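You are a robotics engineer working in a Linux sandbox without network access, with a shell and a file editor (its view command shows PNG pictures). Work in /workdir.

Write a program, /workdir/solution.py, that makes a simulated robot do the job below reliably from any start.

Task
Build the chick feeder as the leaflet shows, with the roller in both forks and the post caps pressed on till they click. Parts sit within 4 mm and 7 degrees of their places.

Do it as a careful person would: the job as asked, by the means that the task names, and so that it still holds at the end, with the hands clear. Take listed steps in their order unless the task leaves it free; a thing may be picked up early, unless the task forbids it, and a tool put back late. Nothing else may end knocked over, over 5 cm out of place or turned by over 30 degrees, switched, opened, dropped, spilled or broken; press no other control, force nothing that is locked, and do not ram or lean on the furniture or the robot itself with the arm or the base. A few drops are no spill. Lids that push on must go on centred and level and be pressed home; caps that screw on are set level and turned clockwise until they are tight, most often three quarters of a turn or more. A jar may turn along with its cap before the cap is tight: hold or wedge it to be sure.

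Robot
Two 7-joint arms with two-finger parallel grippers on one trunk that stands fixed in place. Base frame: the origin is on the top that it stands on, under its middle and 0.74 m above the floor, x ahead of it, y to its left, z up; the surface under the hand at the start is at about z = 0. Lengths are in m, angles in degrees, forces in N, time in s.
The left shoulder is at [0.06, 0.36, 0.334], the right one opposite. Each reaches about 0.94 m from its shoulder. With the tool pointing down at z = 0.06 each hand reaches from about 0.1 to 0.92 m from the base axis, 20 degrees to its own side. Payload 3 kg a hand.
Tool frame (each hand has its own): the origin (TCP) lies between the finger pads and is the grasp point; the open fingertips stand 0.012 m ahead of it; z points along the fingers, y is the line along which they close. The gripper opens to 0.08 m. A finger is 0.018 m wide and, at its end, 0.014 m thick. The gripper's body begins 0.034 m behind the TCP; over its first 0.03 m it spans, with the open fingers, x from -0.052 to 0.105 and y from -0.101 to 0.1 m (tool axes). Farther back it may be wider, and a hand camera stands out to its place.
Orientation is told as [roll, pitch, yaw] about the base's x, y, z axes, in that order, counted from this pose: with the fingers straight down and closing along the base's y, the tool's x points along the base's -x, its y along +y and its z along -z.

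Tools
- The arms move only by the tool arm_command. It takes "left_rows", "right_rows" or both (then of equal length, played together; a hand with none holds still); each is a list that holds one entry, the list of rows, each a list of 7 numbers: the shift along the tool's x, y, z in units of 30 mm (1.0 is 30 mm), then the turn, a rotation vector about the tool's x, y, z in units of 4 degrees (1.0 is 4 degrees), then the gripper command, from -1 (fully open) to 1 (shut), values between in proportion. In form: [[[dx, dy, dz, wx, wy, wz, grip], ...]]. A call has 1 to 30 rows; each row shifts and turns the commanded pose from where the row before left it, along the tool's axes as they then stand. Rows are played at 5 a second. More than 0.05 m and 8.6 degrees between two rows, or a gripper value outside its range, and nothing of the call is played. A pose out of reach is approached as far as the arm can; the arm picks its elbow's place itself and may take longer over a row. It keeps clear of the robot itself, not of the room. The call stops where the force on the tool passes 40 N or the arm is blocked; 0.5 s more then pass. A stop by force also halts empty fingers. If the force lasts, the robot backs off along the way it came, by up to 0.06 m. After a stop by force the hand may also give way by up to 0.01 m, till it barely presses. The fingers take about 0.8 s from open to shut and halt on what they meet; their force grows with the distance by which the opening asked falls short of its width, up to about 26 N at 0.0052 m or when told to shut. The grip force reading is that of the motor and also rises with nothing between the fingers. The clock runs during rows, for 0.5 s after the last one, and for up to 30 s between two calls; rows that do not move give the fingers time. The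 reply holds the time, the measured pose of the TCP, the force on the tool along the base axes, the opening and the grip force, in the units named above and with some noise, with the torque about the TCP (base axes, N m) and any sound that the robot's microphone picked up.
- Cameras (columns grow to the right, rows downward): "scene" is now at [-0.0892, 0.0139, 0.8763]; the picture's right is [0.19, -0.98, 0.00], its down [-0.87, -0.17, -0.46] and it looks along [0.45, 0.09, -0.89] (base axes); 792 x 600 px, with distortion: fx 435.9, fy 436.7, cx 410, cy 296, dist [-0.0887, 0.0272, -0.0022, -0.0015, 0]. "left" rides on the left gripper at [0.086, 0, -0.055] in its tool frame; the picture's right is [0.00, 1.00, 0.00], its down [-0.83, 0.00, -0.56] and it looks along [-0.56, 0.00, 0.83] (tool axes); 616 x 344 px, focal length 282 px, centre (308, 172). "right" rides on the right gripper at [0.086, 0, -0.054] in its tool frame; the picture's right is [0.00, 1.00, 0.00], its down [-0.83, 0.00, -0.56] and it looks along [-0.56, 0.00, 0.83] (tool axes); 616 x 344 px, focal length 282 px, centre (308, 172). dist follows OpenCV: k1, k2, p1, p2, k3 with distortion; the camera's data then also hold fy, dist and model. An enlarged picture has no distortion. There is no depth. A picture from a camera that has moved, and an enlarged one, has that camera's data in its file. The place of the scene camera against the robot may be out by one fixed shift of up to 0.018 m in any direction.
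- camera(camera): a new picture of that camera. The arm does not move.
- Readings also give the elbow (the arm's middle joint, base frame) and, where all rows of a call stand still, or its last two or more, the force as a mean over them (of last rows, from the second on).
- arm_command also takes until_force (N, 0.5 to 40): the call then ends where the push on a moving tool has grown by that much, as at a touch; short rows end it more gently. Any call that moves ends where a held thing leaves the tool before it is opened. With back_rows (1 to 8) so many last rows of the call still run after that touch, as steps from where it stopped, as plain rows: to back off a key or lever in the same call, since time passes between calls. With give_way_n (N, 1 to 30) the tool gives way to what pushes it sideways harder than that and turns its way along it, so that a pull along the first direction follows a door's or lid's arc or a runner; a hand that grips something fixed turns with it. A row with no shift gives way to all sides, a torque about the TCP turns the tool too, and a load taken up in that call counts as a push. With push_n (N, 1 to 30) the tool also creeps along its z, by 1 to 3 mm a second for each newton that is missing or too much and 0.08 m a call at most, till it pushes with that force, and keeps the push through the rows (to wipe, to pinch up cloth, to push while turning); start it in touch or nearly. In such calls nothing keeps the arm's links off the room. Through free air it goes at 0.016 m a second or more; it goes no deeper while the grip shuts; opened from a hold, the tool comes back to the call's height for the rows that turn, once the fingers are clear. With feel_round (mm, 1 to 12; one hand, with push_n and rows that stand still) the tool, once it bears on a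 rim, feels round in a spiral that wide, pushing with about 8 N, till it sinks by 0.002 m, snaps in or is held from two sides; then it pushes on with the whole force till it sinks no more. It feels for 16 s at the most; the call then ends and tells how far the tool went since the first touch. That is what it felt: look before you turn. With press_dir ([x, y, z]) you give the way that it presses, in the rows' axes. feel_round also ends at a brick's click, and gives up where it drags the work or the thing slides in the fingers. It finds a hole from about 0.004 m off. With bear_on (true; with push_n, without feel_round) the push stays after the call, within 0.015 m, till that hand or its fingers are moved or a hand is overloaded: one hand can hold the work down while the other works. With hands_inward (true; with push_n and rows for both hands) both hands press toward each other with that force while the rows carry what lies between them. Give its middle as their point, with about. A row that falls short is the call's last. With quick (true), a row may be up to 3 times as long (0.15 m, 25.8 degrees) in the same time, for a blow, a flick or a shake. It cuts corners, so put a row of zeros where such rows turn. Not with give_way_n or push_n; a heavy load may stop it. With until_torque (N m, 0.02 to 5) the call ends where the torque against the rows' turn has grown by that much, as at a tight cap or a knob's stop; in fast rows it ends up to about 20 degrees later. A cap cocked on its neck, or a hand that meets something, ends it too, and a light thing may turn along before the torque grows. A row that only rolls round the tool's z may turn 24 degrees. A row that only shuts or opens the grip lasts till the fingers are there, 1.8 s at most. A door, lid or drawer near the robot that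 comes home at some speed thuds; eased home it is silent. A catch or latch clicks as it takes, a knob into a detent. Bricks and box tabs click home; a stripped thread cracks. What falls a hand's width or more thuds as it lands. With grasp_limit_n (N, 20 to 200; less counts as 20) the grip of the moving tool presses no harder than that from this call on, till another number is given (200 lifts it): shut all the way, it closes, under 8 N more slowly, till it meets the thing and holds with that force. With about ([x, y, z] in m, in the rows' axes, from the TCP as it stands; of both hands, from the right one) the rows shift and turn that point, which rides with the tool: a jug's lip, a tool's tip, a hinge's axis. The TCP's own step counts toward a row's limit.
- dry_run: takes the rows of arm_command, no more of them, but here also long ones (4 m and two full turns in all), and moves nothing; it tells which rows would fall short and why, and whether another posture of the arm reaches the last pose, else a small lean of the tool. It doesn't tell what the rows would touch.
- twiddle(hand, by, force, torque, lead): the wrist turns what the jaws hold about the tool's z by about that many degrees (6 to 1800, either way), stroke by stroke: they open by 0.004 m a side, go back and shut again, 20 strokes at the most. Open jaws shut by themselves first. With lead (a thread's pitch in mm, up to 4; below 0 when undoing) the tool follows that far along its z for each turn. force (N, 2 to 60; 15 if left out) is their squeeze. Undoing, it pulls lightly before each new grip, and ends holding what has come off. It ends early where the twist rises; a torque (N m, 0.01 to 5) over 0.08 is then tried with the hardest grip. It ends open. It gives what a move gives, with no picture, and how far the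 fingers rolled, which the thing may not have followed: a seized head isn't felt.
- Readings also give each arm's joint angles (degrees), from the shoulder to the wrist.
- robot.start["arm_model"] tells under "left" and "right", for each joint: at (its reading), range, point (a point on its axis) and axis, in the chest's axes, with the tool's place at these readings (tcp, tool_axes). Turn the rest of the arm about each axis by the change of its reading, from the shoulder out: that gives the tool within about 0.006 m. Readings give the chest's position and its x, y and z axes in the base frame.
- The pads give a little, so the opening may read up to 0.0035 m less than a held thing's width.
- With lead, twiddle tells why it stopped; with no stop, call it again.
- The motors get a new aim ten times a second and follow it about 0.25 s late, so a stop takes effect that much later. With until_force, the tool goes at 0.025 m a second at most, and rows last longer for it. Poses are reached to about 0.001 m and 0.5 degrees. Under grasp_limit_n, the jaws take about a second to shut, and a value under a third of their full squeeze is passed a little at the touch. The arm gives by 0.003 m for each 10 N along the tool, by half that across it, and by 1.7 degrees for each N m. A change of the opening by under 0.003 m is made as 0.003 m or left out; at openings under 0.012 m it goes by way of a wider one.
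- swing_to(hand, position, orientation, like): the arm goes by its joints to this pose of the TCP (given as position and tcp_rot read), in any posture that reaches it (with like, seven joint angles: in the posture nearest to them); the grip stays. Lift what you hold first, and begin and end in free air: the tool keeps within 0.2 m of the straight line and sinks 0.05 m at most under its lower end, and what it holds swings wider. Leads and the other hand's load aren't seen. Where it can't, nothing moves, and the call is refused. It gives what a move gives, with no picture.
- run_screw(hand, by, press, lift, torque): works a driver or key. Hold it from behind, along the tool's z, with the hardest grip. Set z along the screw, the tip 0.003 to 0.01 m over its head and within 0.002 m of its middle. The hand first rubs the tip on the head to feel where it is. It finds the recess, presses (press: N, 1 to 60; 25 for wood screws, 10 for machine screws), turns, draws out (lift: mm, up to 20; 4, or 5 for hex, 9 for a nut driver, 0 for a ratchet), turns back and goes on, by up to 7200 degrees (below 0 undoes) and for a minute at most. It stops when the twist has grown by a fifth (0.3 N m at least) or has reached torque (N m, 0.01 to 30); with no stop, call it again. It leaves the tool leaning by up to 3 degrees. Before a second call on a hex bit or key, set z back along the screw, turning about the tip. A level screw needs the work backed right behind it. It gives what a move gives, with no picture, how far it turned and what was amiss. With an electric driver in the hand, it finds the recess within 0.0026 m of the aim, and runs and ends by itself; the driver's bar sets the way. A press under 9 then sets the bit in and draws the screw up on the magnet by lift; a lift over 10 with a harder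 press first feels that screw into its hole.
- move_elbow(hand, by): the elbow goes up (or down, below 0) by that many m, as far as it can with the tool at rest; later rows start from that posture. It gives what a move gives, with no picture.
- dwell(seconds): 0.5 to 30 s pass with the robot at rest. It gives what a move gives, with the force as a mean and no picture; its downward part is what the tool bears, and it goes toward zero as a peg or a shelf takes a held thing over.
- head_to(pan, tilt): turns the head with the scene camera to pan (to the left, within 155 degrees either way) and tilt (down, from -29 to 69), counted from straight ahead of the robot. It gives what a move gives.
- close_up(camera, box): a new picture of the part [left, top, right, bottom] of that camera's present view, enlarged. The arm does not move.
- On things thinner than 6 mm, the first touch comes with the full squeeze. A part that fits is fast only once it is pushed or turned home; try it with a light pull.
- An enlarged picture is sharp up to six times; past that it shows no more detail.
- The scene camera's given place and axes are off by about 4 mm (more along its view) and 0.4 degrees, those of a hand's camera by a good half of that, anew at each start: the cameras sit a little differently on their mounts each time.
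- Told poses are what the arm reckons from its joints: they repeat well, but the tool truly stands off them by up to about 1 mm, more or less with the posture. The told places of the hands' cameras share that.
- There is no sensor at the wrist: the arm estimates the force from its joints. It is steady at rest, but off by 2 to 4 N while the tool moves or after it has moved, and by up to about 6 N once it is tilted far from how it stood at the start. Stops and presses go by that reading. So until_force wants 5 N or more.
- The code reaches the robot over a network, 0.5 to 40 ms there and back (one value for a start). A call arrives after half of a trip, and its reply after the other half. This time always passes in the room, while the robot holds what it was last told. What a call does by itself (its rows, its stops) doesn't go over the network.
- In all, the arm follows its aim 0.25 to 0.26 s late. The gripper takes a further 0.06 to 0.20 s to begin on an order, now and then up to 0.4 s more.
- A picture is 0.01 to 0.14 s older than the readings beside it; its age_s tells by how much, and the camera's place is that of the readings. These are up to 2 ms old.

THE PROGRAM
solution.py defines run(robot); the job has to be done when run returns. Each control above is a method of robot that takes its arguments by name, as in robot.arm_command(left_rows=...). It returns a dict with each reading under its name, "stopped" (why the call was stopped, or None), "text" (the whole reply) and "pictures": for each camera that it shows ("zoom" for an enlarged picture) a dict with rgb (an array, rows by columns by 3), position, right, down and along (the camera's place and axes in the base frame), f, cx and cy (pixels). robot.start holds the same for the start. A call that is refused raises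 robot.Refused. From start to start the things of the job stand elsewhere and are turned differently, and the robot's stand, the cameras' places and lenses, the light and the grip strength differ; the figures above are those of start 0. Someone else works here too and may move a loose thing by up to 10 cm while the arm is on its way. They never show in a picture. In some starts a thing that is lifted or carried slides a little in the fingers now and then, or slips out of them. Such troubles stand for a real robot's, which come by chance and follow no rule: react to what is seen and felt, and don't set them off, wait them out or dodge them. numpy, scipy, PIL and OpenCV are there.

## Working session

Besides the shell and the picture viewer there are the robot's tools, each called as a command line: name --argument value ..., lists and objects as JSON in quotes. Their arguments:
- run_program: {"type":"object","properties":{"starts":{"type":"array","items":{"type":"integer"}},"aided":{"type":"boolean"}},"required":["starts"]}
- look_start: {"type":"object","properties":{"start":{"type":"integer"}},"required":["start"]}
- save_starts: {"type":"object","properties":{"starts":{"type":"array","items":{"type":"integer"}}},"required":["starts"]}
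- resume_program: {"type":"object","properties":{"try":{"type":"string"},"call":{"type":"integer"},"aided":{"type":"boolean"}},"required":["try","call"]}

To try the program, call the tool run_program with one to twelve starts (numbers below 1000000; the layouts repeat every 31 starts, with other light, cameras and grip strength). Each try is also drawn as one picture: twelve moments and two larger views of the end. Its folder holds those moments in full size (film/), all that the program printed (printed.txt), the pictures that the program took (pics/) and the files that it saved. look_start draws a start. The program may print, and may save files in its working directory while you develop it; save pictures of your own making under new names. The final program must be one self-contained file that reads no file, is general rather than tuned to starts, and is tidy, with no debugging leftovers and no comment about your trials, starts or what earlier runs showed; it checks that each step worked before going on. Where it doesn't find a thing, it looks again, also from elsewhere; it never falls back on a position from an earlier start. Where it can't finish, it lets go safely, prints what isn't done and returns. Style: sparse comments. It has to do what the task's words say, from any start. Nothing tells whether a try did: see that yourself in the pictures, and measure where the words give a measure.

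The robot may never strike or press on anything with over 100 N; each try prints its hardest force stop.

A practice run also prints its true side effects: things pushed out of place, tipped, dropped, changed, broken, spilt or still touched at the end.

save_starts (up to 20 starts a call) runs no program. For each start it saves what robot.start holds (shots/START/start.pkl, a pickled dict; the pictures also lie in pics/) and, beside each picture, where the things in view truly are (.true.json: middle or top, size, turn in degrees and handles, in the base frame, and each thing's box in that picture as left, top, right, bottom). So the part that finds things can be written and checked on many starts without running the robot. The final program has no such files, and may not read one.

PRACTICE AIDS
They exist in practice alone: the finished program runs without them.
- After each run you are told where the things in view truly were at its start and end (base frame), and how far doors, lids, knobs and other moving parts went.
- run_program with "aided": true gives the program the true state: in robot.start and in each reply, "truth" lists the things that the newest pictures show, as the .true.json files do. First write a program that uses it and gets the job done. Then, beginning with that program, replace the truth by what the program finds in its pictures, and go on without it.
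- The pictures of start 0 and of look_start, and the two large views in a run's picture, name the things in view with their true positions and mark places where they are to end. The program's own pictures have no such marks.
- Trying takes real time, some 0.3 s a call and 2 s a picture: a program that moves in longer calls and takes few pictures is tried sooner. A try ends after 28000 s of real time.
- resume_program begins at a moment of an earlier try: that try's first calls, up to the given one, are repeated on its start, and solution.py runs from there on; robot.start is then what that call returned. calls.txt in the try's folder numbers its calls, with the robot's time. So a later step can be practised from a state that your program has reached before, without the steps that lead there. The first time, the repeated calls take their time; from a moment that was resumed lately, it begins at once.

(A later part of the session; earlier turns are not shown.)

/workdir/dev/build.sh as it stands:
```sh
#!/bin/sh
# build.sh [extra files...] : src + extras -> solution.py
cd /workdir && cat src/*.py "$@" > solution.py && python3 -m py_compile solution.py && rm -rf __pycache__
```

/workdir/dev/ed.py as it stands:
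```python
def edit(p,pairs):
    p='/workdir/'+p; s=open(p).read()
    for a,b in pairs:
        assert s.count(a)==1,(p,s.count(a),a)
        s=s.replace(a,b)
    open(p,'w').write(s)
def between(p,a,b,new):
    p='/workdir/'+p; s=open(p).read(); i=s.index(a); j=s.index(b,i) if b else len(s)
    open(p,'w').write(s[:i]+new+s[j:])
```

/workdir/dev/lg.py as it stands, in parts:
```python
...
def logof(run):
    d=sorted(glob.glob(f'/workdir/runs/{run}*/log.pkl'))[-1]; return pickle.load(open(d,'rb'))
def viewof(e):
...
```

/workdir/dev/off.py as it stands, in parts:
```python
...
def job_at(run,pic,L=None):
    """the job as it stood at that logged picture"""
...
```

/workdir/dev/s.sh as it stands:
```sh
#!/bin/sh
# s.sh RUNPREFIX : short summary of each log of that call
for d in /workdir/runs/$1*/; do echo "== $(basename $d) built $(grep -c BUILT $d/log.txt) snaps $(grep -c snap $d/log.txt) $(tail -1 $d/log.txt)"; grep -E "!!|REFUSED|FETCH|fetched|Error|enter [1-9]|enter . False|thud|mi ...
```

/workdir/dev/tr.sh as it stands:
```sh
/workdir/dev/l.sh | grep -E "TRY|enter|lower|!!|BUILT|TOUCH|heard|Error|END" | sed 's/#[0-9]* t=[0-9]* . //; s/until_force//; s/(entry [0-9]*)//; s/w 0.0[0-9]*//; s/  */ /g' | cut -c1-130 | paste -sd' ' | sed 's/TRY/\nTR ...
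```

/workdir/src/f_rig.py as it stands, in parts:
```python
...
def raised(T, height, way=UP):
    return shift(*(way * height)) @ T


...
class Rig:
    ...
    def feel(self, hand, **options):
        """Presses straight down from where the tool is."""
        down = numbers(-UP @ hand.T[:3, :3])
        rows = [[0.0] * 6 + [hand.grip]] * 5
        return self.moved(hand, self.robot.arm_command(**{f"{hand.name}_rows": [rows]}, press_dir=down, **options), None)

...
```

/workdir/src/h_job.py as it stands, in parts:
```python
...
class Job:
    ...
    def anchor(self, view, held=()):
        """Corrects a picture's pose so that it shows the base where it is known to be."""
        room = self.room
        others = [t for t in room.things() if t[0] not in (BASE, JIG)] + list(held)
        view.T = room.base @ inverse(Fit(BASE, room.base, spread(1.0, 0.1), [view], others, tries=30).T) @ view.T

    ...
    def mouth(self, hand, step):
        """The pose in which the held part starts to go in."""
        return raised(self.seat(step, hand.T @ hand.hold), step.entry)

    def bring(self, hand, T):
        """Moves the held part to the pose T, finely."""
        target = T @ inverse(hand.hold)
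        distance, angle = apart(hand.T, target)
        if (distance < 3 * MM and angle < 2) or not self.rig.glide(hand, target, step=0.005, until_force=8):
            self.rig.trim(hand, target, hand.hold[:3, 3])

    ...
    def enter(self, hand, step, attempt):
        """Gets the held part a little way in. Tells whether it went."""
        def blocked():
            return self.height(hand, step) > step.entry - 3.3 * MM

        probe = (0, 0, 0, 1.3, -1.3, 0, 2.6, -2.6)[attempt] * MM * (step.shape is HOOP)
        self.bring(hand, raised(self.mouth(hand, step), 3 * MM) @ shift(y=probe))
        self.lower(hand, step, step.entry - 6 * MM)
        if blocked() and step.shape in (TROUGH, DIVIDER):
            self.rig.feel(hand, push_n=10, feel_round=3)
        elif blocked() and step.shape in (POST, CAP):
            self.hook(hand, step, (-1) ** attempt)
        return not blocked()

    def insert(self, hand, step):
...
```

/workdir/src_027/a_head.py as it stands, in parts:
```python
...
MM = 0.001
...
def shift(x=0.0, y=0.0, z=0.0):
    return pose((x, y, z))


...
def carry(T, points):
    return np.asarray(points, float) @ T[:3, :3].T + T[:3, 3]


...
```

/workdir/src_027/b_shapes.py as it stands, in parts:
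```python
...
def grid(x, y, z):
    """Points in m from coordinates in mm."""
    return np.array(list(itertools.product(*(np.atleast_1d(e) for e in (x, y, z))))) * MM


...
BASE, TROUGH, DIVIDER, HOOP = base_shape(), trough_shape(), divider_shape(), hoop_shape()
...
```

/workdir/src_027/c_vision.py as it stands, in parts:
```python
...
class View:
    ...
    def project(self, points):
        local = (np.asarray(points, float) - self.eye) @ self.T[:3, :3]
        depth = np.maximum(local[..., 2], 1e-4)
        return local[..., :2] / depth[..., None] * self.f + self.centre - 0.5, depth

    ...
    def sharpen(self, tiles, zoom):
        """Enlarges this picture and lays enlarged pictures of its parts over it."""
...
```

resume_program --try "027_start9" --call 268 --aided true

```text
start 9: the program ran to its end; ended at 1130 s after 536 calls; force stops 0; side effects: none; picture: runs/028_start9/film.png
truly, at the start (base frame, m): feed trough middle [0.172, 0.001, 0.02], turned 102.0 degrees; wire hoop middle [0.415, -0.199, 0.052], turned -90.0 degrees; wire hoop middle [0.415, -0.243, 0.052], turned -90.0 degrees; wire hoop middle [0.415, -0.287, 0.052], turned -90.0 degrees; wire hoop middle [0.415, -0.331, 0.052], turned -90.0 degrees; wire hoop middle [0.415, -0.375, 0.052], turned -90.0 degrees; trough divider middle [0.28, -0.2, 0.033], turned -90.0 degrees; forked post middle [0.375, 0.43, 0.076], turned -90.0 degrees; trough divider middle [0.28, -0.25, 0.033], turned -90.0 degrees; forked post middle [0.375, 0.355, 0.076], turned -90.0 degrees; guard roller middle [0.34, 0.285, 0.017], turned 0.0 degrees; post cap middle [0.064, -0.072, 0.009], turned 33.0 degrees; leaflet middle [0.653, -0.063, 0.133], turned -97.0 degrees; feeder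 base middle [0.385, 0.04, 0.019], turned -90.0 degrees
truly, at the end (base frame, m): feed trough middle [0.385, 0.042, 0.051], turned 90.0 degrees; wire hoop middle [0.385, -0.055, 0.064], turned -90.0 degrees; wire hoop middle [0.385, -0.005, 0.064], turned -90.0 degrees; wire hoop middle [0.385, 0.041, 0.064], turned -90.0 degrees; wire hoop middle [0.385, 0.089, 0.064], turned -90.0 degrees; wire hoop middle [0.415, -0.375, 0.052], turned -90.0 degrees; trough divider middle [0.385, 0.018, 0.063], turned -90.0 degrees; forked post middle [0.375, 0.43, 0.076], turned -90.0 degrees; trough divider middle [0.385, 0.066, 0.063], turned -90.0 degrees; forked post middle [0.375, 0.355, 0.076], turned -90.0 degrees; guard roller middle [0.34, 0.285, 0.017], turned 0.0 degrees; post cap middle [0.059, -0.086, 0.009], turned 35.0 degrees; post cap middle [0.245, -0.428, 0.009], turned -100.0 degrees
Not done: hoop, post, post, roller, cap, cap.
```

```bash
cd /workdir && f=$(ls -d runs/*/ | tail -1)log.txt; echo $f; grep -E "TRY|!!|Error|END" $f | cut -c1-200
```

```text
runs/028_start9/log.txt
TRY 0 err [-0.7 -0.7] 1.0 ['1.4', 'hard 1.8', 'feel 22.7'] now 22.7 hold [-0.6 -1.4 93.8][179.7 -1.0 90.2]
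TRY 1 err [-1.8 0.8] 0.8 ['1.2', 'feel 23.2'] now 23.2 hold [-2.0 -1.9 94.3][179.0 -1.2 90.3]
TRY 2 err [-1.2 -1.7] -0.6 ['1.0', 'wig 22.6'] now 22.6 hold [-2.4 0.2 94.1][178.9 -0.1 90.0]
TRY 3 err [-0.0 -0.0] -1.1 ['0.7', 'hard 0.8', 'feel 23.2'] now 23.3 hold [-0.9 0.7 94.5][179.5 0.1 89.4]
TRY 4 err [0.0 0.9] -0.2 ['6.4'] now 6.4 hold [-1.6 0.4 94.2][179.3 0.2 90.2]
TRY 5 err [1.0 1.2] 0.5 ['6.1'] now 6.2 hold [-1.7 0.2 93.9][179.2 0.1 90.3]
TRY 6 err [-0.4 -1.0] -0.2 ['6.7'] now 6.6 hold [-2.0 0.1 94.0][179.0 -0.0 90.2]
TRY 7 err [-0.3 1.3] 0.7 ['5.4'] now 5.4 hold [-2.0 0.6 94.2][179.1 0.3 90.3]
TRY 8 err [-0.8 1.9] 0.1 ['0.6', 'feel 22.6'] now 22.7 hold [-2.4 0.3 94.1][178.8 0.1 90.7]
TRY 9 err [1.0 -1.7] -1.2 ['1.0', 'wig 11.3'] now 11.3 hold [-1.7 0.5 94.0][179.2 0.3 90.3]
TRY 10 err [-1.3 1.1] 0.5 ['1.0', 'hard 1.0', 'feel 22.5'] now 22.5 hold [-0.6 1.6 94.1][179.7 1.0 90.1]
TRY 11 err [1.6 -0.2] -0.0 ['0.9', 'feel 23.3'] now 23.5 hold [0.6 1.5 94.7][-179.5 0.9 91.0]
TRY 12 err [-0.0 0.5] 1.1 ['0.6', 'wig 5.9'] now 6.2 hold [-0.1 1.2 94.3][-179.8 0.6 90.6]
TRY 13 err [0.6 1.9] 0.2 ['1.1', 'hard 7.0'] now 7.2 hold [-0.9 1.0 94.4][179.7 0.6 90.6]
TRY 14 err [1.7 -0.4] 0.8 ['1.1', 'feel 2.2', 'wig 7.3'] now 7.3 hold [-1.8 -1.5 94.3][179.2 -1.0 90.6]
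TRY 15 err [-0.8 0.6] -1.0 ['1.7', 'wig 11.3'] now 11.4 hold [-4.1 1.7 94.2][178.0 1.0 90.1]
TRY 16 err [-1.3 -1.3] 0.4 ['1.5', 'hard 7.3'] now 7.4 hold [-4.0 2.6 94.7][177.9 1.6 90.3]
TRY 17 err [-0.6 1.3] 1.2 ['1.1', 'feel 22.9'] now 22.9 hold [-3.9 3.3 94.2][177.8 1.9 90.0]
TRY 18 err [0.0 1.9] 0.2 ['0.8', 'wig 14.8'] now 14.9 hold [-2.7 4.3 94.4][178.3 2.5 89.9]
TRY 19 err [0.8 -0.4] -1.1 ['5.7'] now 5.7 hold [-3.2 3.9 94.5][178.0 2.3 89.9]
TRY 20 err [-1.5 -1.1] 0.1 ['0.9', 'hard 1.0', 'feel 23.3'] now 23.4 hold [-3.0 4.6 94.5][178.1 2.7 89.9]
TRY 21 err [-1.8 -1.7] 1.0 ['0.9', 'feel 20.7'] now 20.8 hold [-2.4 10.5 93.8][178.3 6.3 89.9]
TRY 22 err [-2.0 -0.2] 0.0 ['0.3', 'wig 0.9', 'hard 0.9', 'feel 22.7'] now 22.8 hold [0.7 14.7 93.1][179.9 8.9 90.2]
TRY 23 err [0.6 0.2] 1.3 ['0.3', 'hard 0.3', 'feel 5.1'] now 5.4 hold [0.3 11.2 93.4][179.8 6.8 90.2]
TRY 24 err [1.3 0.7] 0.5 ['1.3', 'feel 1.2', 'wig 1.2', 'hard 1.2'] now 1.0 hold [-0.0 10.7 93.5][179.9 6.7 91.3]
TRY 25 err [0.5 1.2] -0.7 ['5.4'] now 5.3 hold [1.0 10.7 93.3][-179.9 6.6 91.2]
TRY 26 err [1.1 0.1] -1.4 ['0.4', 'wig 0.8', 'hard 0.9', 'feel 22.4'] now 22.4 hold [1.2 8.7 93.4][-179.8 5.5 91.2]
TRY 27 err [-0.6 1.9] 0.7 ['0.2', 'hard 0.5', 'feel 2.3', 'wig 1.8'] now 1.9 hold [2.0 10.4 93.4][-179.4 6.5 91.1]
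TRY 28 err [-2.1 -0.9] -1.7 ['1.1', 'feel 21.7'] now 21.8 hold [-0.4 10.9 93.1][179.5 6.9 90.8]
TRY 29 err [0.9 -1.3] -1.4 ['0.5', 'wig 14.9'] now 15.0 hold [1.7 13.1 92.9][-179.8 8.2 90.4]
END t=1130 calls 804 real 728 cpu 53
```

```bash
cd /workdir && cat > /tmp/e3.py <<'E'
import sys; sys.path.insert(0,'/workdir/dev')
from ed import *
edit('src/h_job.py',[
("""        probe = (0, 0, 0, 1.3, -1.3, 0, 2.6, -2.6)[attempt] * MM * (step.shape is HOOP)
        self.bring(hand, raised(self.mouth(hand, step), 3 * MM) @ shift(y=probe))
""","""        self.bring(hand, raised(self.mouth(hand, step), 3 * MM))
"""),
("""        if blocked() and step.shape in (TROUGH, DIVIDER):
            self.rig.feel(hand, push_n=10, feel_round=3)
""","""        if blocked() and step.shape in (TROUGH, DIVIDER, HOOP):
            self.rig.feel(hand, push_n=10, feel_round=3 + attempt // 2)
"""),
])
E
python3 /tmp/e3.py; dev/build.sh dev/dbg.py
```

```text
(no output)
```

run_program --starts '[11,12,13,15,16,17,18,19,20,21]' --aided true

```text
start 11: the program ran to its end; ended at 590 s after 476 calls; force stops 0; side effects: none; picture: runs/029_start11/film.png
truly, at the start (base frame, m): feed trough middle [0.175, 0.05, 0.02], turned -118.0 degrees; wire hoop middle [0.415, -0.25, 0.052], turned -90.0 degrees; wire hoop middle [0.415, -0.294, 0.052], turned -90.0 degrees; wire hoop middle [0.415, -0.338, 0.052], turned -90.0 degrees; wire hoop middle [0.415, -0.382, 0.052], turned -90.0 degrees; wire hoop middle [0.415, -0.426, 0.052], turned -90.0 degrees; trough divider middle [0.28, -0.25, 0.033], turned -90.0 degrees; forked post middle [0.375, 0.38, 0.076], turned -90.0 degrees; trough divider middle [0.28, -0.3, 0.033], turned -90.0 degrees; forked post middle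 [0.375, 0.305, 0.076], turned -90.0 degrees; guard roller middle [0.34, 0.235, 0.017], turned 0.0 degrees; post cap middle [0.161, -0.245, 0.009], turned -11.0 degrees; post cap middle [0.525, -0.137, 0.009], turned -32.0 degrees; leaflet middle [0.686, 0.025, 0.133], turned -87.0 degrees; feeder base middle [0.385, -0.01, 0.019], turned -90.0 degrees
truly, at the end (base frame, m): feed trough middle [0.385, -0.009, 0.051], turned -90.0 degrees; wire hoop middle [0.385, -0.106, 0.064], turned -90.0 degrees; wire hoop middle [0.385, -0.058, 0.064], turned -90.0 degrees; wire hoop middle [0.386, -0.01, 0.064], turned -90.0 degrees; wire hoop middle [0.385, 0.088, 0.064], turned -90.0 degrees; wire hoop middle [0.385, 0.037, 0.064], turned -90.0 degrees; trough divider middle [0.384, -0.033, 0.063], turned -90.0 degrees; forked post middle [0.385, 0.133, 0.087], turned -90.0 degrees; trough divider middle [0.384, 0.015, 0.063], turned -90.0 degrees; forked post middle [0.385, -0.154, 0.087], turned -90.0 degrees; guard roller middle [0.385, -0.008, 0.136], turned -90.0 degrees; post cap middle [0.385, 0.134, 0.16], turned -89.0 degrees; post cap middle [0.385, -0.154, 0.16], turned 0.0 degrees
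The feeder is built.

start 12: the program ran to its end; ended at 541 s after 456 calls; force stops 0; side effects: none; picture: runs/029_start12/film.png
truly, at the start (base frame, m): feed trough middle [0.116, 0.03, 0.02], turned 80.0 degrees; wire hoop middle [0.415, -0.15, 0.052], turned -90.0 degrees; wire hoop middle [0.415, -0.194, 0.052], turned -90.0 degrees; wire hoop middle [0.415, -0.238, 0.052], turned -90.0 degrees; wire hoop middle [0.415, -0.282, 0.052], turned -90.0 degrees; wire hoop middle [0.415, -0.326, 0.052], turned -90.0 degrees; trough divider middle [0.28, -0.15, 0.033], turned -90.0 degrees; forked post middle [0.375, 0.48, 0.076], turned -90.0 degrees; trough divider middle [0.28, -0.2, 0.033], turned -90.0 degrees; forked post middle [0.375, 0.405, 0.076], turned -90.0 degrees; guard roller middle [0.34, 0.335, 0.017], turned 0.0 degrees; post cap middle [0.317, -0.278, 0.009], turned 115.0 degrees; post cap middle [0.22, -0.019, 0.009], turned 33.0 degrees; leaflet middle [0.621, -0.003, 0.133], turned -85.0 degrees; feeder base middle [0.385, 0.09, 0.019], turned -90.0 degrees
truly, at the end (base frame, m): feed trough middle [0.384, 0.09, 0.051], turned 90.0 degrees; wire hoop middle [0.385, -0.006, 0.064], turned -90.0 degrees; wire hoop middle [0.385, 0.09, 0.064], turned -91.0 degrees; wire hoop middle [0.386, 0.042, 0.064], turned -90.0 degrees; wire hoop middle [0.386, 0.138, 0.064], turned -90.0 degrees; wire hoop middle [0.385, 0.184, 0.064], turned -90.0 degrees; trough divider middle [0.384, 0.066, 0.063], turned -90.0 degrees; forked post middle [0.385, -0.053, 0.087], turned 90.0 degrees; trough divider middle [0.384, 0.114, 0.063], turned -90.0 degrees; forked post middle [0.385, 0.233, 0.087], turned -90.0 degrees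; guard roller middle [0.385, 0.092, 0.136], turned -90.0 degrees; post cap middle [0.385, 0.233, 0.16], turned -179.0 degrees; post cap middle [0.385, -0.053, 0.16], turned 90.0 degrees
The feeder is built.

start 13: the program ran to its end; ended at 678 s after 530 calls; force stops 0; side effects: none; picture: runs/029_start13/film.png
truly, at the start (base frame, m): feed trough middle [0.24, -0.21, 0.02], turned -90.0 degrees; wire hoop middle [0.415, -0.449, 0.052], turned -90.0 degrees; wire hoop middle [0.415, -0.493, 0.052], turned -90.0 degrees; wire hoop middle [0.415, -0.537, 0.052], turned -90.0 degrees; wire hoop middle [0.415, -0.581, 0.052], turned -90.0 degrees; wire hoop middle [0.415, -0.625, 0.052], turned -90.0 degrees; trough divider middle [0.28, -0.45, 0.033], turned -90.0 degrees; forked post middle [0.375, 0.18, 0.076], turned -90.0 degrees; trough divider middle [0.28, -0.5, 0.033], turned -90.0 degrees; forked post middle [0.375, 0.105, 0.076], turned -90.0 degrees; guard roller middle [0.127, -0.142, 0.013], turned 87.0 degrees; leaflet middle [0.608, -0.16, 0.133], turned -77.0 degrees; feeder base middle [0.385, -0.21, 0.019], turned -90.0 degrees
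truly, at the end (base frame, m): feed trough middle [0.386, -0.21, 0.051], turned -90.0 degrees; wire hoop middle [0.385, -0.256, 0.064], turned -90.0 degrees; wire hoop middle [0.385, -0.304, 0.064], turned -90.0 degrees; wire hoop middle [0.385, -0.113, 0.064], turned -90.0 degrees; wire hoop middle [0.386, -0.208, 0.064], turned -90.0 degrees; wire hoop middle [0.386, -0.162, 0.064], turned -89.0 degrees; trough divider middle [0.387, -0.186, 0.063], turned -90.0 degrees; forked post middle [0.385, -0.066, 0.087], turned -90.0 degrees; trough divider middle [0.386, -0.234, 0.063], turned -89.0 degrees; forked post middle [0.385, -0.353, 0.087], turned -90.0 degrees; guard roller middle [0.385, -0.21, 0.136], turned 90.0 degrees; post cap middle [0.385, -0.353, 0.16], turned -90.0 degrees; post cap middle [0.385, -0.066, 0.16], turned 0.0 degrees
The feeder is built.

start 15: the program ran to its end; ended at 565 s after 482 calls; force stops 0; side effects: none; picture: runs/029_start15/film.png
truly, at the start (base frame, m): feed trough middle [0.146, -0.172, 0.02], turned 29.0 degrees; wire hoop middle [0.415, -0.35, 0.052], turned -90.0 degrees; wire hoop middle [0.415, -0.394, 0.052], turned -90.0 degrees; wire hoop middle [0.415, -0.438, 0.052], turned -90.0 degrees; wire hoop middle [0.415, -0.482, 0.052], turned -90.0 degrees; wire hoop middle [0.415, -0.526, 0.052], turned -90.0 degrees; trough divider middle [0.28, -0.35, 0.033], turned -90.0 degrees; forked post middle [0.375, 0.28, 0.076], turned -90.0 degrees; trough divider middle [0.28, -0.4, 0.033], turned -90.0 degrees; forked post middle [0.375, 0.205, 0.076], turned -90.0 degrees; guard roller middle [0.172, 0.158, 0.013], turned -102.0 degrees; post cap middle [0.479, -0.591, 0.009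], turned -51.0 degrees; post cap middle [0.604, -0.416, 0.009], turned 118.0 degrees; leaflet middle [0.67, -0.135, 0.133], turned -86.0 degrees; feeder base middle [0.385, -0.11, 0.019], turned -90.0 degrees
truly, at the end (base frame, m): feed trough middle [0.384, -0.111, 0.051], turned -90.0 degrees; wire hoop middle [0.385, -0.014, 0.064], turned -90.0 degrees; wire hoop middle [0.385, -0.205, 0.064], turned -90.0 degrees; wire hoop middle [0.385, -0.158, 0.064], turned -90.0 degrees; wire hoop middle [0.386, -0.112, 0.064], turned -90.0 degrees; wire hoop middle [0.386, -0.062, 0.064], turned -90.0 degrees; trough divider middle [0.384, -0.135, 0.063], turned -90.0 degrees; forked post middle [0.385, 0.033, 0.087], turned -90.0 degrees; trough divider middle [0.384, -0.087, 0.063], turned -90.0 degrees; forked post middle [0.385, -0.253, 0.087], turned -90.0 degrees; guard roller middle [0.385, -0.108, 0.136], turned -90.0 degrees; post cap middle [0.385, -0.253, 0.16], turned 0.0 degrees; post cap middle [0.385, 0.033, 0.16], turned -180.0 degrees
The feeder is built.

start 16: the program ran to its end; ended at 607 s after 483 calls; force stops 0; side effects: none; picture: runs/029_start16/film.png
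truly, at the start (base frame, m): feed trough middle [0.168, -0.089, 0.02], turned 76.0 degrees; wire hoop middle [0.365, -0.299, 0.052], turned -90.0 degrees; wire hoop middle [0.365, -0.343, 0.052], turned -90.0 degrees; wire hoop middle [0.365, -0.387, 0.052], turned -90.0 degrees; wire hoop middle [0.365, -0.431, 0.052], turned -90.0 degrees; wire hoop middle [0.365, -0.475, 0.052], turned -90.0 degrees; trough divider middle [0.23, -0.3, 0.033], turned -90.0 degrees; forked post middle [0.325, 0.33, 0.076], turned -90.0 degrees; trough divider middle [0.23, -0.35, 0.033], turned -90.0 degrees; forked post middle [0.325, 0.255, 0.076], turned -90.0 degrees; guard roller middle [0.086, 0.143, 0.013], turned -27.0 degrees; post cap middle [0.184, -0.254, 0.009], turned 155.0 degrees; leaflet middle [0.604, -0.128, 0.133], turned -99.0 degrees; feeder base middle [0.335, -0.06, 0.019], turned -90.0 degrees
truly, at the end (base frame, m): feed trough middle [0.335, -0.061, 0.051], turned 90.0 degrees; wire hoop middle [0.336, -0.158, 0.064], turned -90.0 degrees; wire hoop middle [0.336, -0.108, 0.064], turned -90.0 degrees; wire hoop middle [0.336, -0.012, 0.064], turned -90.0 degrees; wire hoop middle [0.335, -0.058, 0.064], turned -90.0 degrees; wire hoop middle [0.335, 0.037, 0.064], turned -90.0 degrees; trough divider middle [0.336, -0.085, 0.063], turned -90.0 degrees; forked post middle [0.336, 0.083, 0.087], turned -90.0 degrees; trough divider middle [0.336, -0.037, 0.063], turned -90.0 degrees; forked post middle [0.336, -0.203, 0.087], turned -90.0 degrees; guard roller middle [0.336, -0.059, 0.136], turned -90.0 degrees; post cap middle [0.336, -0.203, 0.16], turned -180.0 degrees; post cap middle [0.336, 0.083, 0.16], turned 0.0 degrees
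The feeder is built.

start 17: the program ran to its end; ended at 498 s after 407 calls; force stops 0; side effects: none; picture: runs/029_start17/film.png
truly, at the start (base frame, m): feed trough middle [0.138, 0.053, 0.02], turned -107.0 degrees; wire hoop middle [0.415, -0.249, 0.052], turned -90.0 degrees; wire hoop middle [0.415, -0.293, 0.052], turned -90.0 degrees; wire hoop middle [0.415, -0.337, 0.052], turned -90.0 degrees; wire hoop middle [0.415, -0.381, 0.052], turned -90.0 degrees; wire hoop middle [0.415, -0.425, 0.052], turned -90.0 degrees; trough divider middle [0.28, -0.25, 0.033], turned -90.0 degrees; forked post middle [0.375, 0.38, 0.076], turned -90.0 degrees; trough divider middle [0.28, -0.3, 0.033], turned -90.0 degrees; forked post middle [0.375, 0.305, 0.076], turned -90.0 degrees; guard roller middle [0.504, 0.026, 0.013], turned -98.0 degrees; post cap middle [0.304, -0.406, 0.009], turned 64.0 degrees; post cap middle [0.119, -0.195, 0.009], turned -3.0 degrees; leaflet middle [0.666, -0.072, 0.133], turned -88.0 degrees; feeder base middle [0.385, -0.01, 0.019], turned -90.0 degrees
truly, at the end (base frame, m): feed trough middle [0.386, -0.009, 0.051], turned -90.0 degrees; wire hoop middle [0.386, -0.106, 0.064], turned -90.0 degrees; wire hoop middle [0.385, -0.058, 0.064], turned -91.0 degrees; wire hoop middle [0.386, -0.009, 0.064], turned -90.0 degrees; wire hoop middle [0.386, 0.085, 0.064], turned -90.0 degrees; wire hoop middle [0.386, 0.04, 0.064], turned -90.0 degrees; trough divider middle [0.387, -0.033, 0.063], turned -90.0 degrees; forked post middle [0.385, 0.133, 0.087], turned -90.0 degrees; trough divider middle [0.387, 0.015, 0.063], turned -90.0 degrees; forked post middle [0.385, -0.153, 0.087],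 turned -90.0 degrees; guard roller middle [0.504, 0.026, 0.013], turned -98.0 degrees; post cap middle [0.304, -0.406, 0.009], turned 64.0 degrees; post cap middle [0.119, -0.195, 0.009], turned -3.0 degrees
Stopped: no roller was found that can be taken.
Not done: roller, cap, cap.

start 18: the program ran to its end; ended at 571 s after 487 calls; force stops 0; side effects: none; picture: runs/029_start18/film.png
truly, at the start (base frame, m): feed trough middle [0.134, 0.129, 0.02], turned 90.0 degrees; wire hoop middle [0.415, -0.049, 0.052], turned -90.0 degrees; wire hoop middle [0.415, -0.093, 0.052], turned -90.0 degrees; wire hoop middle [0.415, -0.137, 0.052], turned -90.0 degrees; wire hoop middle [0.415, -0.181, 0.052], turned -90.0 degrees; wire hoop middle [0.415, -0.225, 0.052], turned -90.0 degrees; trough divider middle [0.28, -0.05, 0.033], turned -90.0 degrees; forked post middle [0.375, 0.58, 0.076], turned -90.0 degrees; trough divider middle [0.28, -0.1, 0.033], turned -90.0 degrees; forked post middle [0.375, 0.505, 0.076], turned -90.0 degrees; guard roller middle [0.265, 0.171, 0.013], turned -95.0 degrees; post cap middle [0.196, -0.105, 0.009], turned -38.0 degrees; post cap middle [0.057, -0.179, 0.009], turned -87.0 degrees; leaflet middle [0.653, 0.135, 0.133], turned -94.0 degrees; feeder base middle [0.385, 0.19, 0.019], turned -90.0 degrees
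truly, at the end (base frame, m): feed trough middle [0.384, 0.191, 0.051], turned 90.0 degrees; wire hoop middle [0.385, 0.094, 0.064], turned -90.0 degrees; wire hoop middle [0.385, 0.24, 0.064], turned -90.0 degrees; wire hoop middle [0.385, 0.142, 0.064], turned -90.0 degrees; wire hoop middle [0.385, 0.19, 0.064], turned -90.0 degrees; wire hoop middle [0.386, 0.286, 0.064], turned -90.0 degrees; trough divider middle [0.384, 0.168, 0.063], turned -90.0 degrees; forked post middle [0.385, 0.047, 0.087], turned 90.0 degrees; trough divider middle [0.384, 0.215, 0.063], turned -90.0 degrees; forked post middle [0.385, 0.333, 0.087], turned -91.0 degrees; guard roller middle [0.385, 0.189, 0.136], turned 90.0 degrees; post cap middle [0.385, 0.047, 0.16], turned 0.0 degrees; post cap middle [0.385, 0.333, 0.16], turned 179.0 degrees
The feeder is built.

start 19: the program ran to its end; ended at 817 s after 464 calls; force stops 0; side effects: none; picture: runs/029_start19/film.png
truly, at the start (base frame, m): feed trough middle [0.176, 0.002, 0.02], turned 100.0 degrees; wire hoop middle [0.415, -0.25, 0.052], turned -90.0 degrees; wire hoop middle [0.415, -0.294, 0.052], turned -90.0 degrees; wire hoop middle [0.415, -0.338, 0.052], turned -90.0 degrees; wire hoop middle [0.415, -0.382, 0.052], turned -90.0 degrees; wire hoop middle [0.415, -0.426, 0.052], turned -90.0 degrees; trough divider middle [0.28, -0.25, 0.033], turned -90.0 degrees; forked post middle [0.375, 0.38, 0.076], turned -90.0 degrees; trough divider middle [0.28, -0.3, 0.033], turned -90.0 degrees; forked post middle [0.375, 0.305, 0.076], turned -90.0 degrees; guard roller middle [0.528, 0.249, 0.013], turned 89.0 degrees; post cap middle [0.32, -0.354, 0.009], turned -5.0 degrees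; post cap middle [0.316, -0.455, 0.009], turned -135.0 degrees; leaflet middle [0.643, -0.14, 0.133], turned -91.0 degrees; feeder base middle [0.385, -0.01, 0.019], turned -90.0 degrees
truly, at the end (base frame, m): feed trough middle [0.385, -0.01, 0.051], turned 90.0 degrees; wire hoop middle [0.385, -0.106, 0.064], turned -90.0 degrees; wire hoop middle [0.385, -0.058, 0.064], turned -91.0 degrees; wire hoop middle [0.385, -0.01, 0.064], turned -90.0 degrees; wire hoop middle [0.386, 0.086, 0.064], turned -90.0 degrees; wire hoop middle [0.385, 0.04, 0.064], turned -90.0 degrees; trough divider middle [0.384, -0.034, 0.063], turned -90.0 degrees; forked post middle [0.386, 0.133, 0.087], turned -90.0 degrees; trough divider middle [0.384, 0.013, 0.063], turned -90.0 degrees; forked post middle [0.385, -0.153, 0.087], turned -90.0 degrees; guard roller middle [0.386, -0.01, 0.136], turned 90.0 degrees; post cap middle [0.32, -0.354, 0.009], turned -5.0 degrees; post cap middle [0.385, -0.153, 0.16], turned -90.0 degrees
Stopped: no cap was found that can be taken.
Not done: cap.

start 20: the program ran to its end; ended at 734 s after 578 calls; force stops 3, the hardest at 56 N; side effects: none; picture: runs/029_start20/film.png
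truly, at the start (base frame, m): feed trough middle [0.134, 0.087, 0.02], turned 104.0 degrees; wire hoop middle [0.415, -0.15, 0.052], turned -90.0 degrees; wire hoop middle [0.415, -0.194, 0.052], turned -90.0 degrees; wire hoop middle [0.415, -0.238, 0.052], turned -90.0 degrees; wire hoop middle [0.415, -0.282, 0.052], turned -90.0 degrees; wire hoop middle [0.415, -0.326, 0.052], turned -90.0 degrees; trough divider middle [0.28, -0.15, 0.033], turned -90.0 degrees; forked post middle [0.375, 0.48, 0.076], turned -90.0 degrees; trough divider middle [0.28, -0.2, 0.033], turned -90.0 degrees; forked post middle [0.375, 0.405, 0.076], turned -90.0 degrees; guard roller middle [0.34, 0.335, 0.017], turned 0.0 degrees; post cap middle [0.236, -0.021, 0.009], turned 57.0 degrees; post cap middle [0.31, -0.278, 0.009], turned 20.0 degrees; leaflet middle [0.615, 0.076, 0.133], turned -99.0 degrees; feeder base middle [0.385, 0.09, 0.019], turned -90.0 degrees
truly, at the end (base frame, m): feed trough middle [0.384, 0.091, 0.051], turned 90.0 degrees; wire hoop middle [0.385, -0.005, 0.064], turned -90.0 degrees; wire hoop middle [0.384, 0.042, 0.064], turned -90.0 degrees; wire hoop middle [0.385, 0.09, 0.064], turned -90.0 degrees; wire hoop middle [0.385, 0.138, 0.064], turned -90.0 degrees; wire hoop middle [0.385, 0.187, 0.064], turned -90.0 degrees; trough divider middle [0.384, 0.067, 0.063], turned -90.0 degrees; forked post middle [0.385, -0.053, 0.087], turned 90.0 degrees; trough divider middle [0.384, 0.115, 0.063], turned -90.0 degrees; forked post middle [0.385, 0.232, 0.087], turned -90.0 degrees; guard roller middle [0.385, 0.089, 0.136], turned 90.0 degrees; post cap middle [0.385, 0.231, 0.16], turned 90.0 degrees; post cap middle [0.385, -0.052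, 0.16], turned 0.0 degrees
The feeder is built.

start 21: the program ran to its end; ended at 567 s after 467 calls; force stops 0; side effects: none; picture: runs/029_start21/film.png
truly, at the start (base frame, m): feed trough middle [0.171, 0.153, 0.02], turned -112.0 degrees; wire hoop middle [0.415, -0.15, 0.052], turned -90.0 degrees; wire hoop middle [0.415, -0.194, 0.052], turned -90.0 degrees; wire hoop middle [0.415, -0.238, 0.052], turned -90.0 degrees; wire hoop middle [0.415, -0.282, 0.052], turned -90.0 degrees; wire hoop middle [0.415, -0.326, 0.052], turned -90.0 degrees; trough divider middle [0.28, -0.15, 0.033], turned -90.0 degrees; forked post middle [0.375, 0.48, 0.076], turned -90.0 degrees; trough divider middle [0.28, -0.2, 0.033], turned -90.0 degrees; forked post middle [0.375, 0.405, 0.076], turned -90.0 degrees; guard roller middle [0.34, 0.335, 0.017], turned 0.0 degrees; post cap middle [0.357, -0.426, 0.009], turned -149.0 degrees; post cap middle [0.216, -0.024, 0.009], turned -155.0 degrees; leaflet middle [0.617, 0.003, 0.133], turned -78.0 degrees; feeder base middle [0.385, 0.09, 0.019], turned -90.0 degrees
truly, at the end (base frame, m): feed trough middle [0.385, 0.09, 0.051], turned -90.0 degrees; wire hoop middle [0.385, 0.09, 0.064], turned -90.0 degrees; wire hoop middle [0.385, -0.006, 0.064], turned -90.0 degrees; wire hoop middle [0.386, 0.042, 0.064], turned -90.0 degrees; wire hoop middle [0.386, 0.14, 0.064], turned -90.0 degrees; wire hoop middle [0.386, 0.184, 0.064], turned -90.0 degrees; trough divider middle [0.384, 0.066, 0.063], turned -90.0 degrees; forked post middle [0.385, -0.054, 0.087], turned 90.0 degrees; trough divider middle [0.385, 0.114, 0.063], turned -91.0 degrees; forked post middle [0.386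, 0.233, 0.087], turned -90.0 degrees; guard roller middle [0.386, 0.09, 0.136], turned -90.0 degrees; post cap middle [0.386, 0.233, 0.16], turned -90.0 degrees; post cap middle [0.385, -0.056, 0.16], turned -180.0 degrees
The feeder is built.
```

```bash
cd /workdir; N=14 dev/s.sh 029
```

```text
== 029_start11 built 13 snaps 2 END t=590 calls 476 real 602 cpu 59
== 029_start12 built 13 snaps 2 END t=540 calls 456 real 581 cpu 60
== 029_start13 built 13 snaps 2 END t=678 calls 530 real 721 cpu 99
 FETCH cap [94.2 -530.8 0.0][0.0 0.0 -100.6]
 fetched True [590.6 -520.4 0.0][-0.1 0.0 -10.6]
 enter 1 True -6.3
 enter 2 True -5.7
 enter 3 True -4.9
== 029_start15 built 13 snaps 2 END t=565 calls 482 real 612 cpu 67
 !! Moved the cap has been moved
 enter 0 False -0.9
 enter 1 True -6.0
 !! Moved the cap has been moved
== 029_start16 built 13 snaps 2 END t=607 calls 483 real 677 cpu 87
 !! Moved the hoop has been moved
== 029_start17 built 10 snaps 0 END t=465 calls 407 real 639 cpu 111
 FETCH roller [506.8 25.5 15.0][0.0 0.0 82.1]
 fetched False [506.8 25.5 15.0][0.0 0.0 82.1]
 FETCH roller [506.8 25.5 15.0][0.0 0.0 82.1]
 fetched False [506.8 25.5 15.0][0.0 0.0 82.1]
 FETCH roller [506.8 25.5 15.0][0.0 0.0 82.1]
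 fetched False [506.8 25.5 15.0][0.0 0.0 82.1]
 FETCH roller [506.8 25.5 15.0][0.0 0.0 82.1]
 fetched False [506.8 25.5 15.0][0.0 0.0 82.1]
 FETCH roller [506.8 25.5 15.0][0.0 0.0 82.1]
 fetched False [506.8 25.5 15.0][0.0 0.0 82.1]
 FETCH roller [506.8 25.5 15.0][0.0 0.0 82.1]
 fetched False [506.8 25.5 15.0][0.0 0.0 82.1]
 FETCH roller [506.8 25.5 15.0][0.0 0.0 82.1]
 fetched False [506.8 25.5 15.0][0.0 0.0 82.1]
== 029_start18 built 13 snaps 2 END t=571 calls 487 real 626 cpu 65
 FETCH roller [265.2 171.1 15.0][0.0 0.0 -95.5]
 fetched True [230.5 120.2 14.4][0.1 -0.1 -95.2]
 #460 REFUSED swing_to {'hand': 'left', 'position': [0.12461958665061196, -0.10922374252755213, 0.1715854981159
 !! Refusal the left arm cannot swing there: it found no way there; nothing moved
== 029_start19 built 12 snaps 1 END t=693 calls 464 real 1108 cpu 395
 FETCH cap [321.0 -355.3 0.0][0.0 0.0 175.0]
 fetched False [321.0 -355.3 0.0][0.0 0.0 175.0]
 FETCH cap [321.0 -355.3 0.0][0.0 0.0 175.0]
 fetched False [321.0 -355.3 0.0][0.0 0.0 175.0]
 FETCH cap [321.0 -355.3 0.0][0.0 0.0 175.0]
 fetched False [321.0 -355.3 0.0][0.0 0.0 175.0]
 FETCH cap [321.0 -355.3 0.0][0.0 0.0 175.0]
 fetched False [321.0 -355.3 0.0][0.0 0.0 175.0]
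 FETCH cap [321.0 -355.3 0.0][0.0 0.0 175.0]
 fetched False [321.0 -355.3 0.0][0.0 0.0 175.0]
 FETCH cap [321.0 -355.3 0.0][0.0 0.0 175.0]
 fetched False [321.0 -355.3 0.0][0.0 0.0 175.0]
 FETCH cap [321.0 -355.3 0.0][0.0 0.0 175.0]
 fetched False [321.0 -355.3 0.0][0.0 0.0 175.0]
== 029_start20 built 13 snaps 2 END t=734 calls 578 real 804 cpu 127
 FETCH roller [342.1 336.7 15.0][0.0 0.0 0.0]
 !! Trouble the roller was not gripped well
 FETCH roller [340.8 334.9 16.7][0.0 -0.1 -0.1]
 !! Trouble the roller was not gripped well
 FETCH roller [340.4 335.2 17.0][-0.0 -0.3 0.2]
 !! Trouble the roller was not gripped well
 FETCH roller [340.3 335.3 16.5][0.0 -0.0 0.4]
 !! Trouble the fingers met something beside the roller
 FETCH roller [339.3 334.6 17.4][0.0 -0.1 0.2]
 fetched True [149.9 159.8 10.7][0.1 0.1 180.0]
== 029_start21 built 13 snaps 2 END t=567 calls 467 real 604 cpu 62
```

```bash
cd /workdir && grep -n -A45 -m1 "FETCH roller" runs/029_start20/log.txt | cut -c1-250; grep -n "passed 40\|force on the tool pass\|blocked" runs/029_start20/log.txt | cut -c1-300
```

```text
4:FETCH roller [342.1 336.7 15.0][0.0 0.0 0.0]
5-#30 t=56 PICK roller left cost 13.4 tool [-60.0 -20.0 3.0][0.0 -0.0 180.0] part [342.1 336.7 15.0][0.0 0.0 0.0]
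6-  sight pic 16 0.85 0.54 [-1.45 -1.75 1.69][-0.00 -0.05 -0.09] err[0.7 -0.0 -0.3] tilt 0
7-  sight pic 18 0.88 0.51 [0.11 -0.02 -0.29][0.00 0.06 0.02] err[0.8 -0.0 -0.6] tilt 0
8-  #39 t=71 arm_c l {'until_force': 7} [280.8 315.4 19.7] F [-0.2, 1.2, 0.3] w 0.0801  
9-  sight pic 20 0.90 0.51 [0.03 -0.09 0.35][0.01 -0.15 -0.05] err[0.8 -0.1 -0.3] tilt 0
10-  #42 t=72 arm_c l {} [280.5 326.8 21.6] F [0.8, 2.0, 0.8] w 0.0413 stopped in row 1 (left hand): the force on the tool passed its limit at 53 N (the readings are from  ['stops so far: 1, the hardest at 53 N']
11-  !! Trouble the roller was not gripped well
12-  #43 t=73 arm_c l {} [280.5 326.9 21.5] F [1.1, 1.8, 1.0] w 0.0532  ['stops so far: 1, the hardest at 53 N']
13-  #44 t=77 arm_c l {} [281.5 327.1 105.7] F [-0.2, 0.8, 0.7] w 0.0532  ['stops so far: 1, the hardest at 53 N']
14-  #45 t=78 swing l {} [324.0 327.0 147.8] F [-1.4, 1.0, 0.5] w 0.0532  ['stops so far: 1, the hardest at 53 N']
15-  #46 t=79 swing l {} [336.5 213.6 158.7] F [-0.4, 1.6, -0.1] w 0.0532  ['stops so far: 1, the hardest at 53 N']
16-  #47 t=82 swing l {} [602.6 94.6 408.1] F [0.8, 0.9, -0.8] w 0.0532  ['stops so far: 1, the hardest at 53 N']
17-  #48 t=84 swing l {} [450.1 360.0 600.3] F [0.4, 1.0, -2.0] w 0.0532  ['stops so far: 1, the hardest at 53 N']
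18-  REVIEWED t=84 pic 28 [('trough', '[135 87 0]'), ('divider', '[280 -200 4]'), ('divider', '[279 -150 4]'), ('post', '[375 480 3]'), ('post', '[376 405 3]'), ('roller', '[341 335 17]'), ('cap', '[310 -279 0]'), ('cap', '[237 -21 0]')] missing []
19-FETCH roller [340.8 334.9 16.7][0.0 -0.1 -0.1]
20-#55 t=84 PICK roller left cost 14.5 tool [-60.0 -20.0 3.0][0.0 -0.0 0.0] part [340.8 334.9 16.7][0.0 -0.1 -0.1]
21-  #56 t=92 arm_c l {} [450.2 359.9 600.3] F [0.5, 1.0, -1.9] w 0.0801  ['stops so far: 1, the hardest at 53 N']
22-  #57 t=95 swing l {} [510.8 -33.6 503.6] F [-0.3, 0.0, 2.0] w 0.0801  ['stops so far: 1, the hardest at 53 N']
23-  #58 t=98 swing l {} [379.7 -65.0 247.2] F [1.4, -0.9, 1.5] w 0.0801  ['stops so far: 1, the hardest at 53 N']
24-  #59 t=100 swing l {} [280.9 315.9 104.6] F [1.6, 1.3, 0.4] w 0.0801  ['stops so far: 1, the hardest at 53 N']
25-  sight pic 29 0.77 0.55 [-0.69 0.53 -0.35][-0.01 0.27 0.41] err[0.1 0.4 -0.6] tilt 0
26-  #62 t=101 arm_c l {} [280.2 315.0 54.2] F [0.8, -0.2, 0.1] w 0.0801  ['stops so far: 1, the hardest at 53 N']
27-  sight pic 31 0.83 0.61 [0.36 -0.12 -0.29][0.01 -0.14 -0.02] err[0.5 0.3 -0.9] tilt 0
28-  #65 t=104 arm_c l {'until_force': 7} [279.8 315.1 19.3] F [1.0, -0.1, -0.1] w 0.0801  ['stops so far: 1, the hardest at 53 N']
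29-  sight pic 33 0.72 0.69 [-0.09 -0.14 0.86][-0.01 -0.30 -0.05] err[0.4 0.2 -0.0] tilt 0
30-  #68 t=105 arm_c l {} [280.9 315.6 19.4] F [-0.2, 0.6, -1.1] w 0.0801  ['stops so far: 1, the hardest at 53 N']
31-  #69 t=105 arm_c l {} [281.1 314.3 19.4] F [0.7, 1.3, -0.7] w 0.0801  ['stops so far: 1, the hardest at 53 N']
32-  #70 t=106 arm_c l {} [280.1 315.3 19.2] F [1.0, 0.8, -0.5] w 0.0801  ['stops so far: 1, the hardest at 53 N']
33-  #71 t=107 arm_c l {} [279.9 327.3 21.7] F [-0.7, 1.6, -0.7] w 0.0399 stopped in row 1 (left hand): the force on the tool passed its limit at 52 N (the readings are from  ['stops so far: 2, the hardest at 53 N']
34-  !! Trouble the roller was not gripped well
35-  #72 t=108 arm_c l {} [279.8 327.3 21.6] F [-0.5, -0.2, 0.5] w 0.0522  ['stops so far: 2, the hardest at 53 N']
36-  #73 t=112 arm_c l {} [280.1 325.6 107.6] F [-0.5, -0.3, -1.3] w 0.0522  ['stops so far: 2, the hardest at 53 N']
37-  #74 t=114 swing l {} [334.4 213.2 158.6] F [-0.8, 0.7, 1.2] w 0.0522  ['stops so far: 2, the hardest at 53 N']
38-  #75 t=116 swing l {} [600.4 92.1 399.4] F [1.1, -0.6, 0.9] w 0.0522  ['stops so far: 2, the hardest at 53 N']
39-  #76 t=119 swing l {} [449.6 360.3 599.9] F [1.2, 1.0, -0.9] w 0.0522  ['stops so far: 2, the hardest at 53 N']
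40-  REVIEWED t=119 pic 41 [('trough', '[135 87 0]'), ('divider', '[280 -200 4]'), ('divider', '[279 -150 4]'), ('post', '[375 480 3]'), ('post', '[376 405 3]'), ('roller', '[340 335 17]'), ('cap', '[310 -279 0]'), ('cap', '[237 -21 0]')] missing []
41-FETCH roller [340.4 335.2 17.0][-0.0 -0.3 0.2]
42-#83 t=119 PICK roller left cost 16.9 tool [-60.0 -20.0 3.0][0.0 -0.0 180.0] part [340.4 335.2 17.0][-0.0 -0.3 0.2]
43-  #84 t=140 arm_c l {} [449.8 360.0 599.8] F [1.2, 1.1, -1.0] w 0.0801  ['stops so far: 2, the hardest at 53 N']
44-  #85 t=143 swing l {} [509.1 -34.7 502.1] F [1.5, 0.1, 0.8] w 0.0801  ['stops so far: 2, the hardest at 53 N']
45-  #86 t=145 swing l {} [377.7 -64.4 245.4] F [1.4, 0.7, -0.4] w 0.0801  ['stops so far: 2, the hardest at 53 N']
46-  #87 t=147 swing l {} [279.8 315.1 104.1] F [0.2, 1.2, 1.5] w 0.0801  ['stops so far: 2, the hardest at 53 N']
47-  sight pic 42 0.80 0.55 [-0.07 0.27 -0.55][0.00 0.22 0.20] err[1.3 0.4 -0.6] tilt 1
48-  #90 t=149 arm_c l {} [280.0 315.1 53.3] F [1.0, 1.9, -0.5] w 0.0801  ['stops so far: 2, the hardest at 53 N']
49-  sight pic 44 0.83 0.56 [-0.14 -0.01 -0.25][0.00 0.15 0.03] err[1.2 0.4 -0.8] tilt 1
10:  #42 t=72 arm_c l {} [280.5 326.8 21.6] F [0.8, 2.0, 0.8] w 0.0413 stopped in row 1 (left hand): the force on the tool passed its limit at 53 N (the readings are from  ['stops so far: 1, the hardest at 53 N']
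33:  #71 t=107 arm_c l {} [279.9 327.3 21.7] F [-0.7, 1.6, -0.7] w 0.0399 stopped in row 1 (left hand): the force on the tool passed its limit at 52 N (the readings are from  ['stops so far: 2, the hardest at 53 N']
56:  #100 t=156 arm_c l {} [280.5 326.5 21.8] F [1.9, 0.4, 1.1] w 0.0413 stopped in row 1 (left hand): the force on the tool passed its limit at 56 N (the readings are from  ['stops so far: 3, the hardest at 56 N']
```

```bash
cd /workdir/dev && cat > t30.py <<'E'
from off import *
import sys,time
def first(run):
    L=logof(run); i=next(i for i,e in enumerate(L) if e['tag'].startswith('pick')); return L,i
def top(j,path,extra=(),box=((0,0.8),(-0.6,0.6)),k=700):
    (x0,x1),(y0,y1)=box; im=np.full((int((x1-x0)*k),int((y1-y0)*k),3),255,np.uint8)
    for col,things in (((0,0,0),j.room.things()+j.rig.trunk),((0,0,255),extra)):
      for sh,T in things:
        for c in carry(T,sh.corners).reshape(-1,8,3):
            p=np.column_stack([(y1-c[:,1])*k,(x1-c[:,0])*k]).astype(np.int32); cv2.polylines(im,[cv2.convexHull(p)],True,col,1)
    if path: cv2.imwrite(path,im)
    return im
if __name__=='__main__':
    ims=[]
    for run in sys.argv[1:]:
        L,i=first(run); j=job_at(run,i,L); ims.append(top(j,None,k=450))
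    cv2.imwrite('m.png',np.hstack(ims))
E
python3 t30.py 029_start17 029_start19 029_start20
```

```text
(no output)
```

View /workdir/dev/m.png

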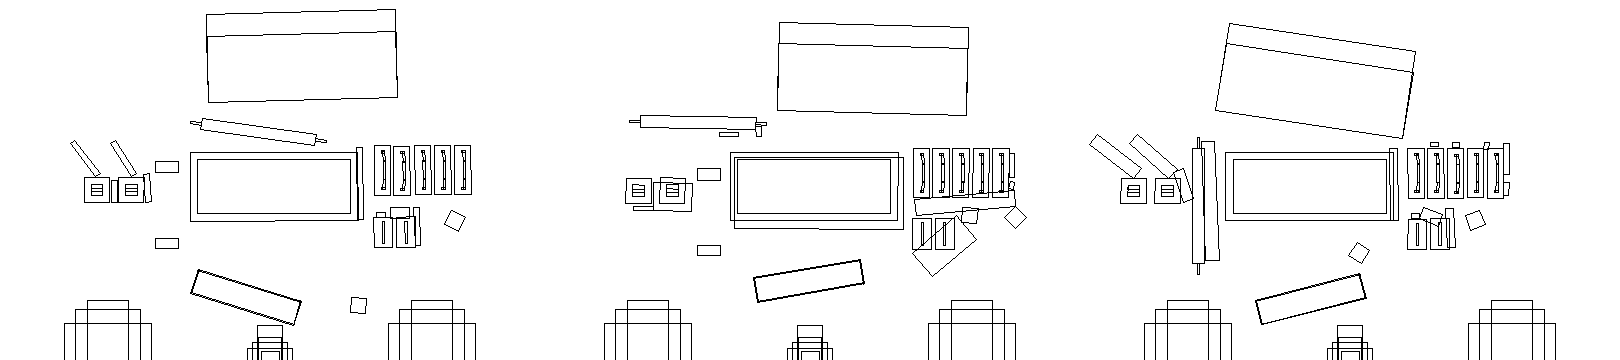

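```bash
cd /workdir/dev && cat > t31.py <<'E'
from off import *
import sys
def overview(L,i=0):
    while not (L[i]['cam']=='scene' and 'dist' in L[i]): i+=1
    v=viewof(L[i]); v.sharpen([viewof(e) for e in L[i+1:i+7]],2.5); return v
def first(run):
    L=logof(run); i=next(i for i,e in enumerate(L) if e['tag'].startswith('pick')); return L,i
def load(run):
    L,i=first(run); j=job_at(run,i,L); v=overview(L); v.balance=j.rig.balance['scene']; v.T=v.told@j.rig.mounts.mend['scene']; j.anchor(v); return j,v
def outlines(v,things,im,col):
    for sh,T in things:
        for c in carry(T,sh.corners).reshape(-1,8,3):
            cv2.polylines(im,[cv2.convexHull(v.project(c)[0].astype(np.int32))],True,col,1)
if __name__=='__main__':
    ims=[]
    for run in sys.argv[1:]:
        j,v=load(run); im=v.rgb.copy(); outlines(v,[t for t in j.room.things() if t[0].name in('rack','jig')],im,(255,0,255)); outlines(v,[t for t in j.room.things() if t[0].name=='fixture'],im,(255,255,0))
        p=v.project(carry(j.room.base,grid((-480,480),(-170,170),0)))[0]; (a,b),(c,d)=p.min(0).astype(int),p.max(0).astype(int)
        im=im[max(b,0):d,max(a,0):c]; ims.append(cv2.resize(im,(1400,int(1400*im.shape[0]/im.shape[1]))))
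    cv2.imwrite('m.png',np.vstack(ims)[...,::-1])
E
python3 t31.py 029_start19 029_start20
```

```text
(no output)
```

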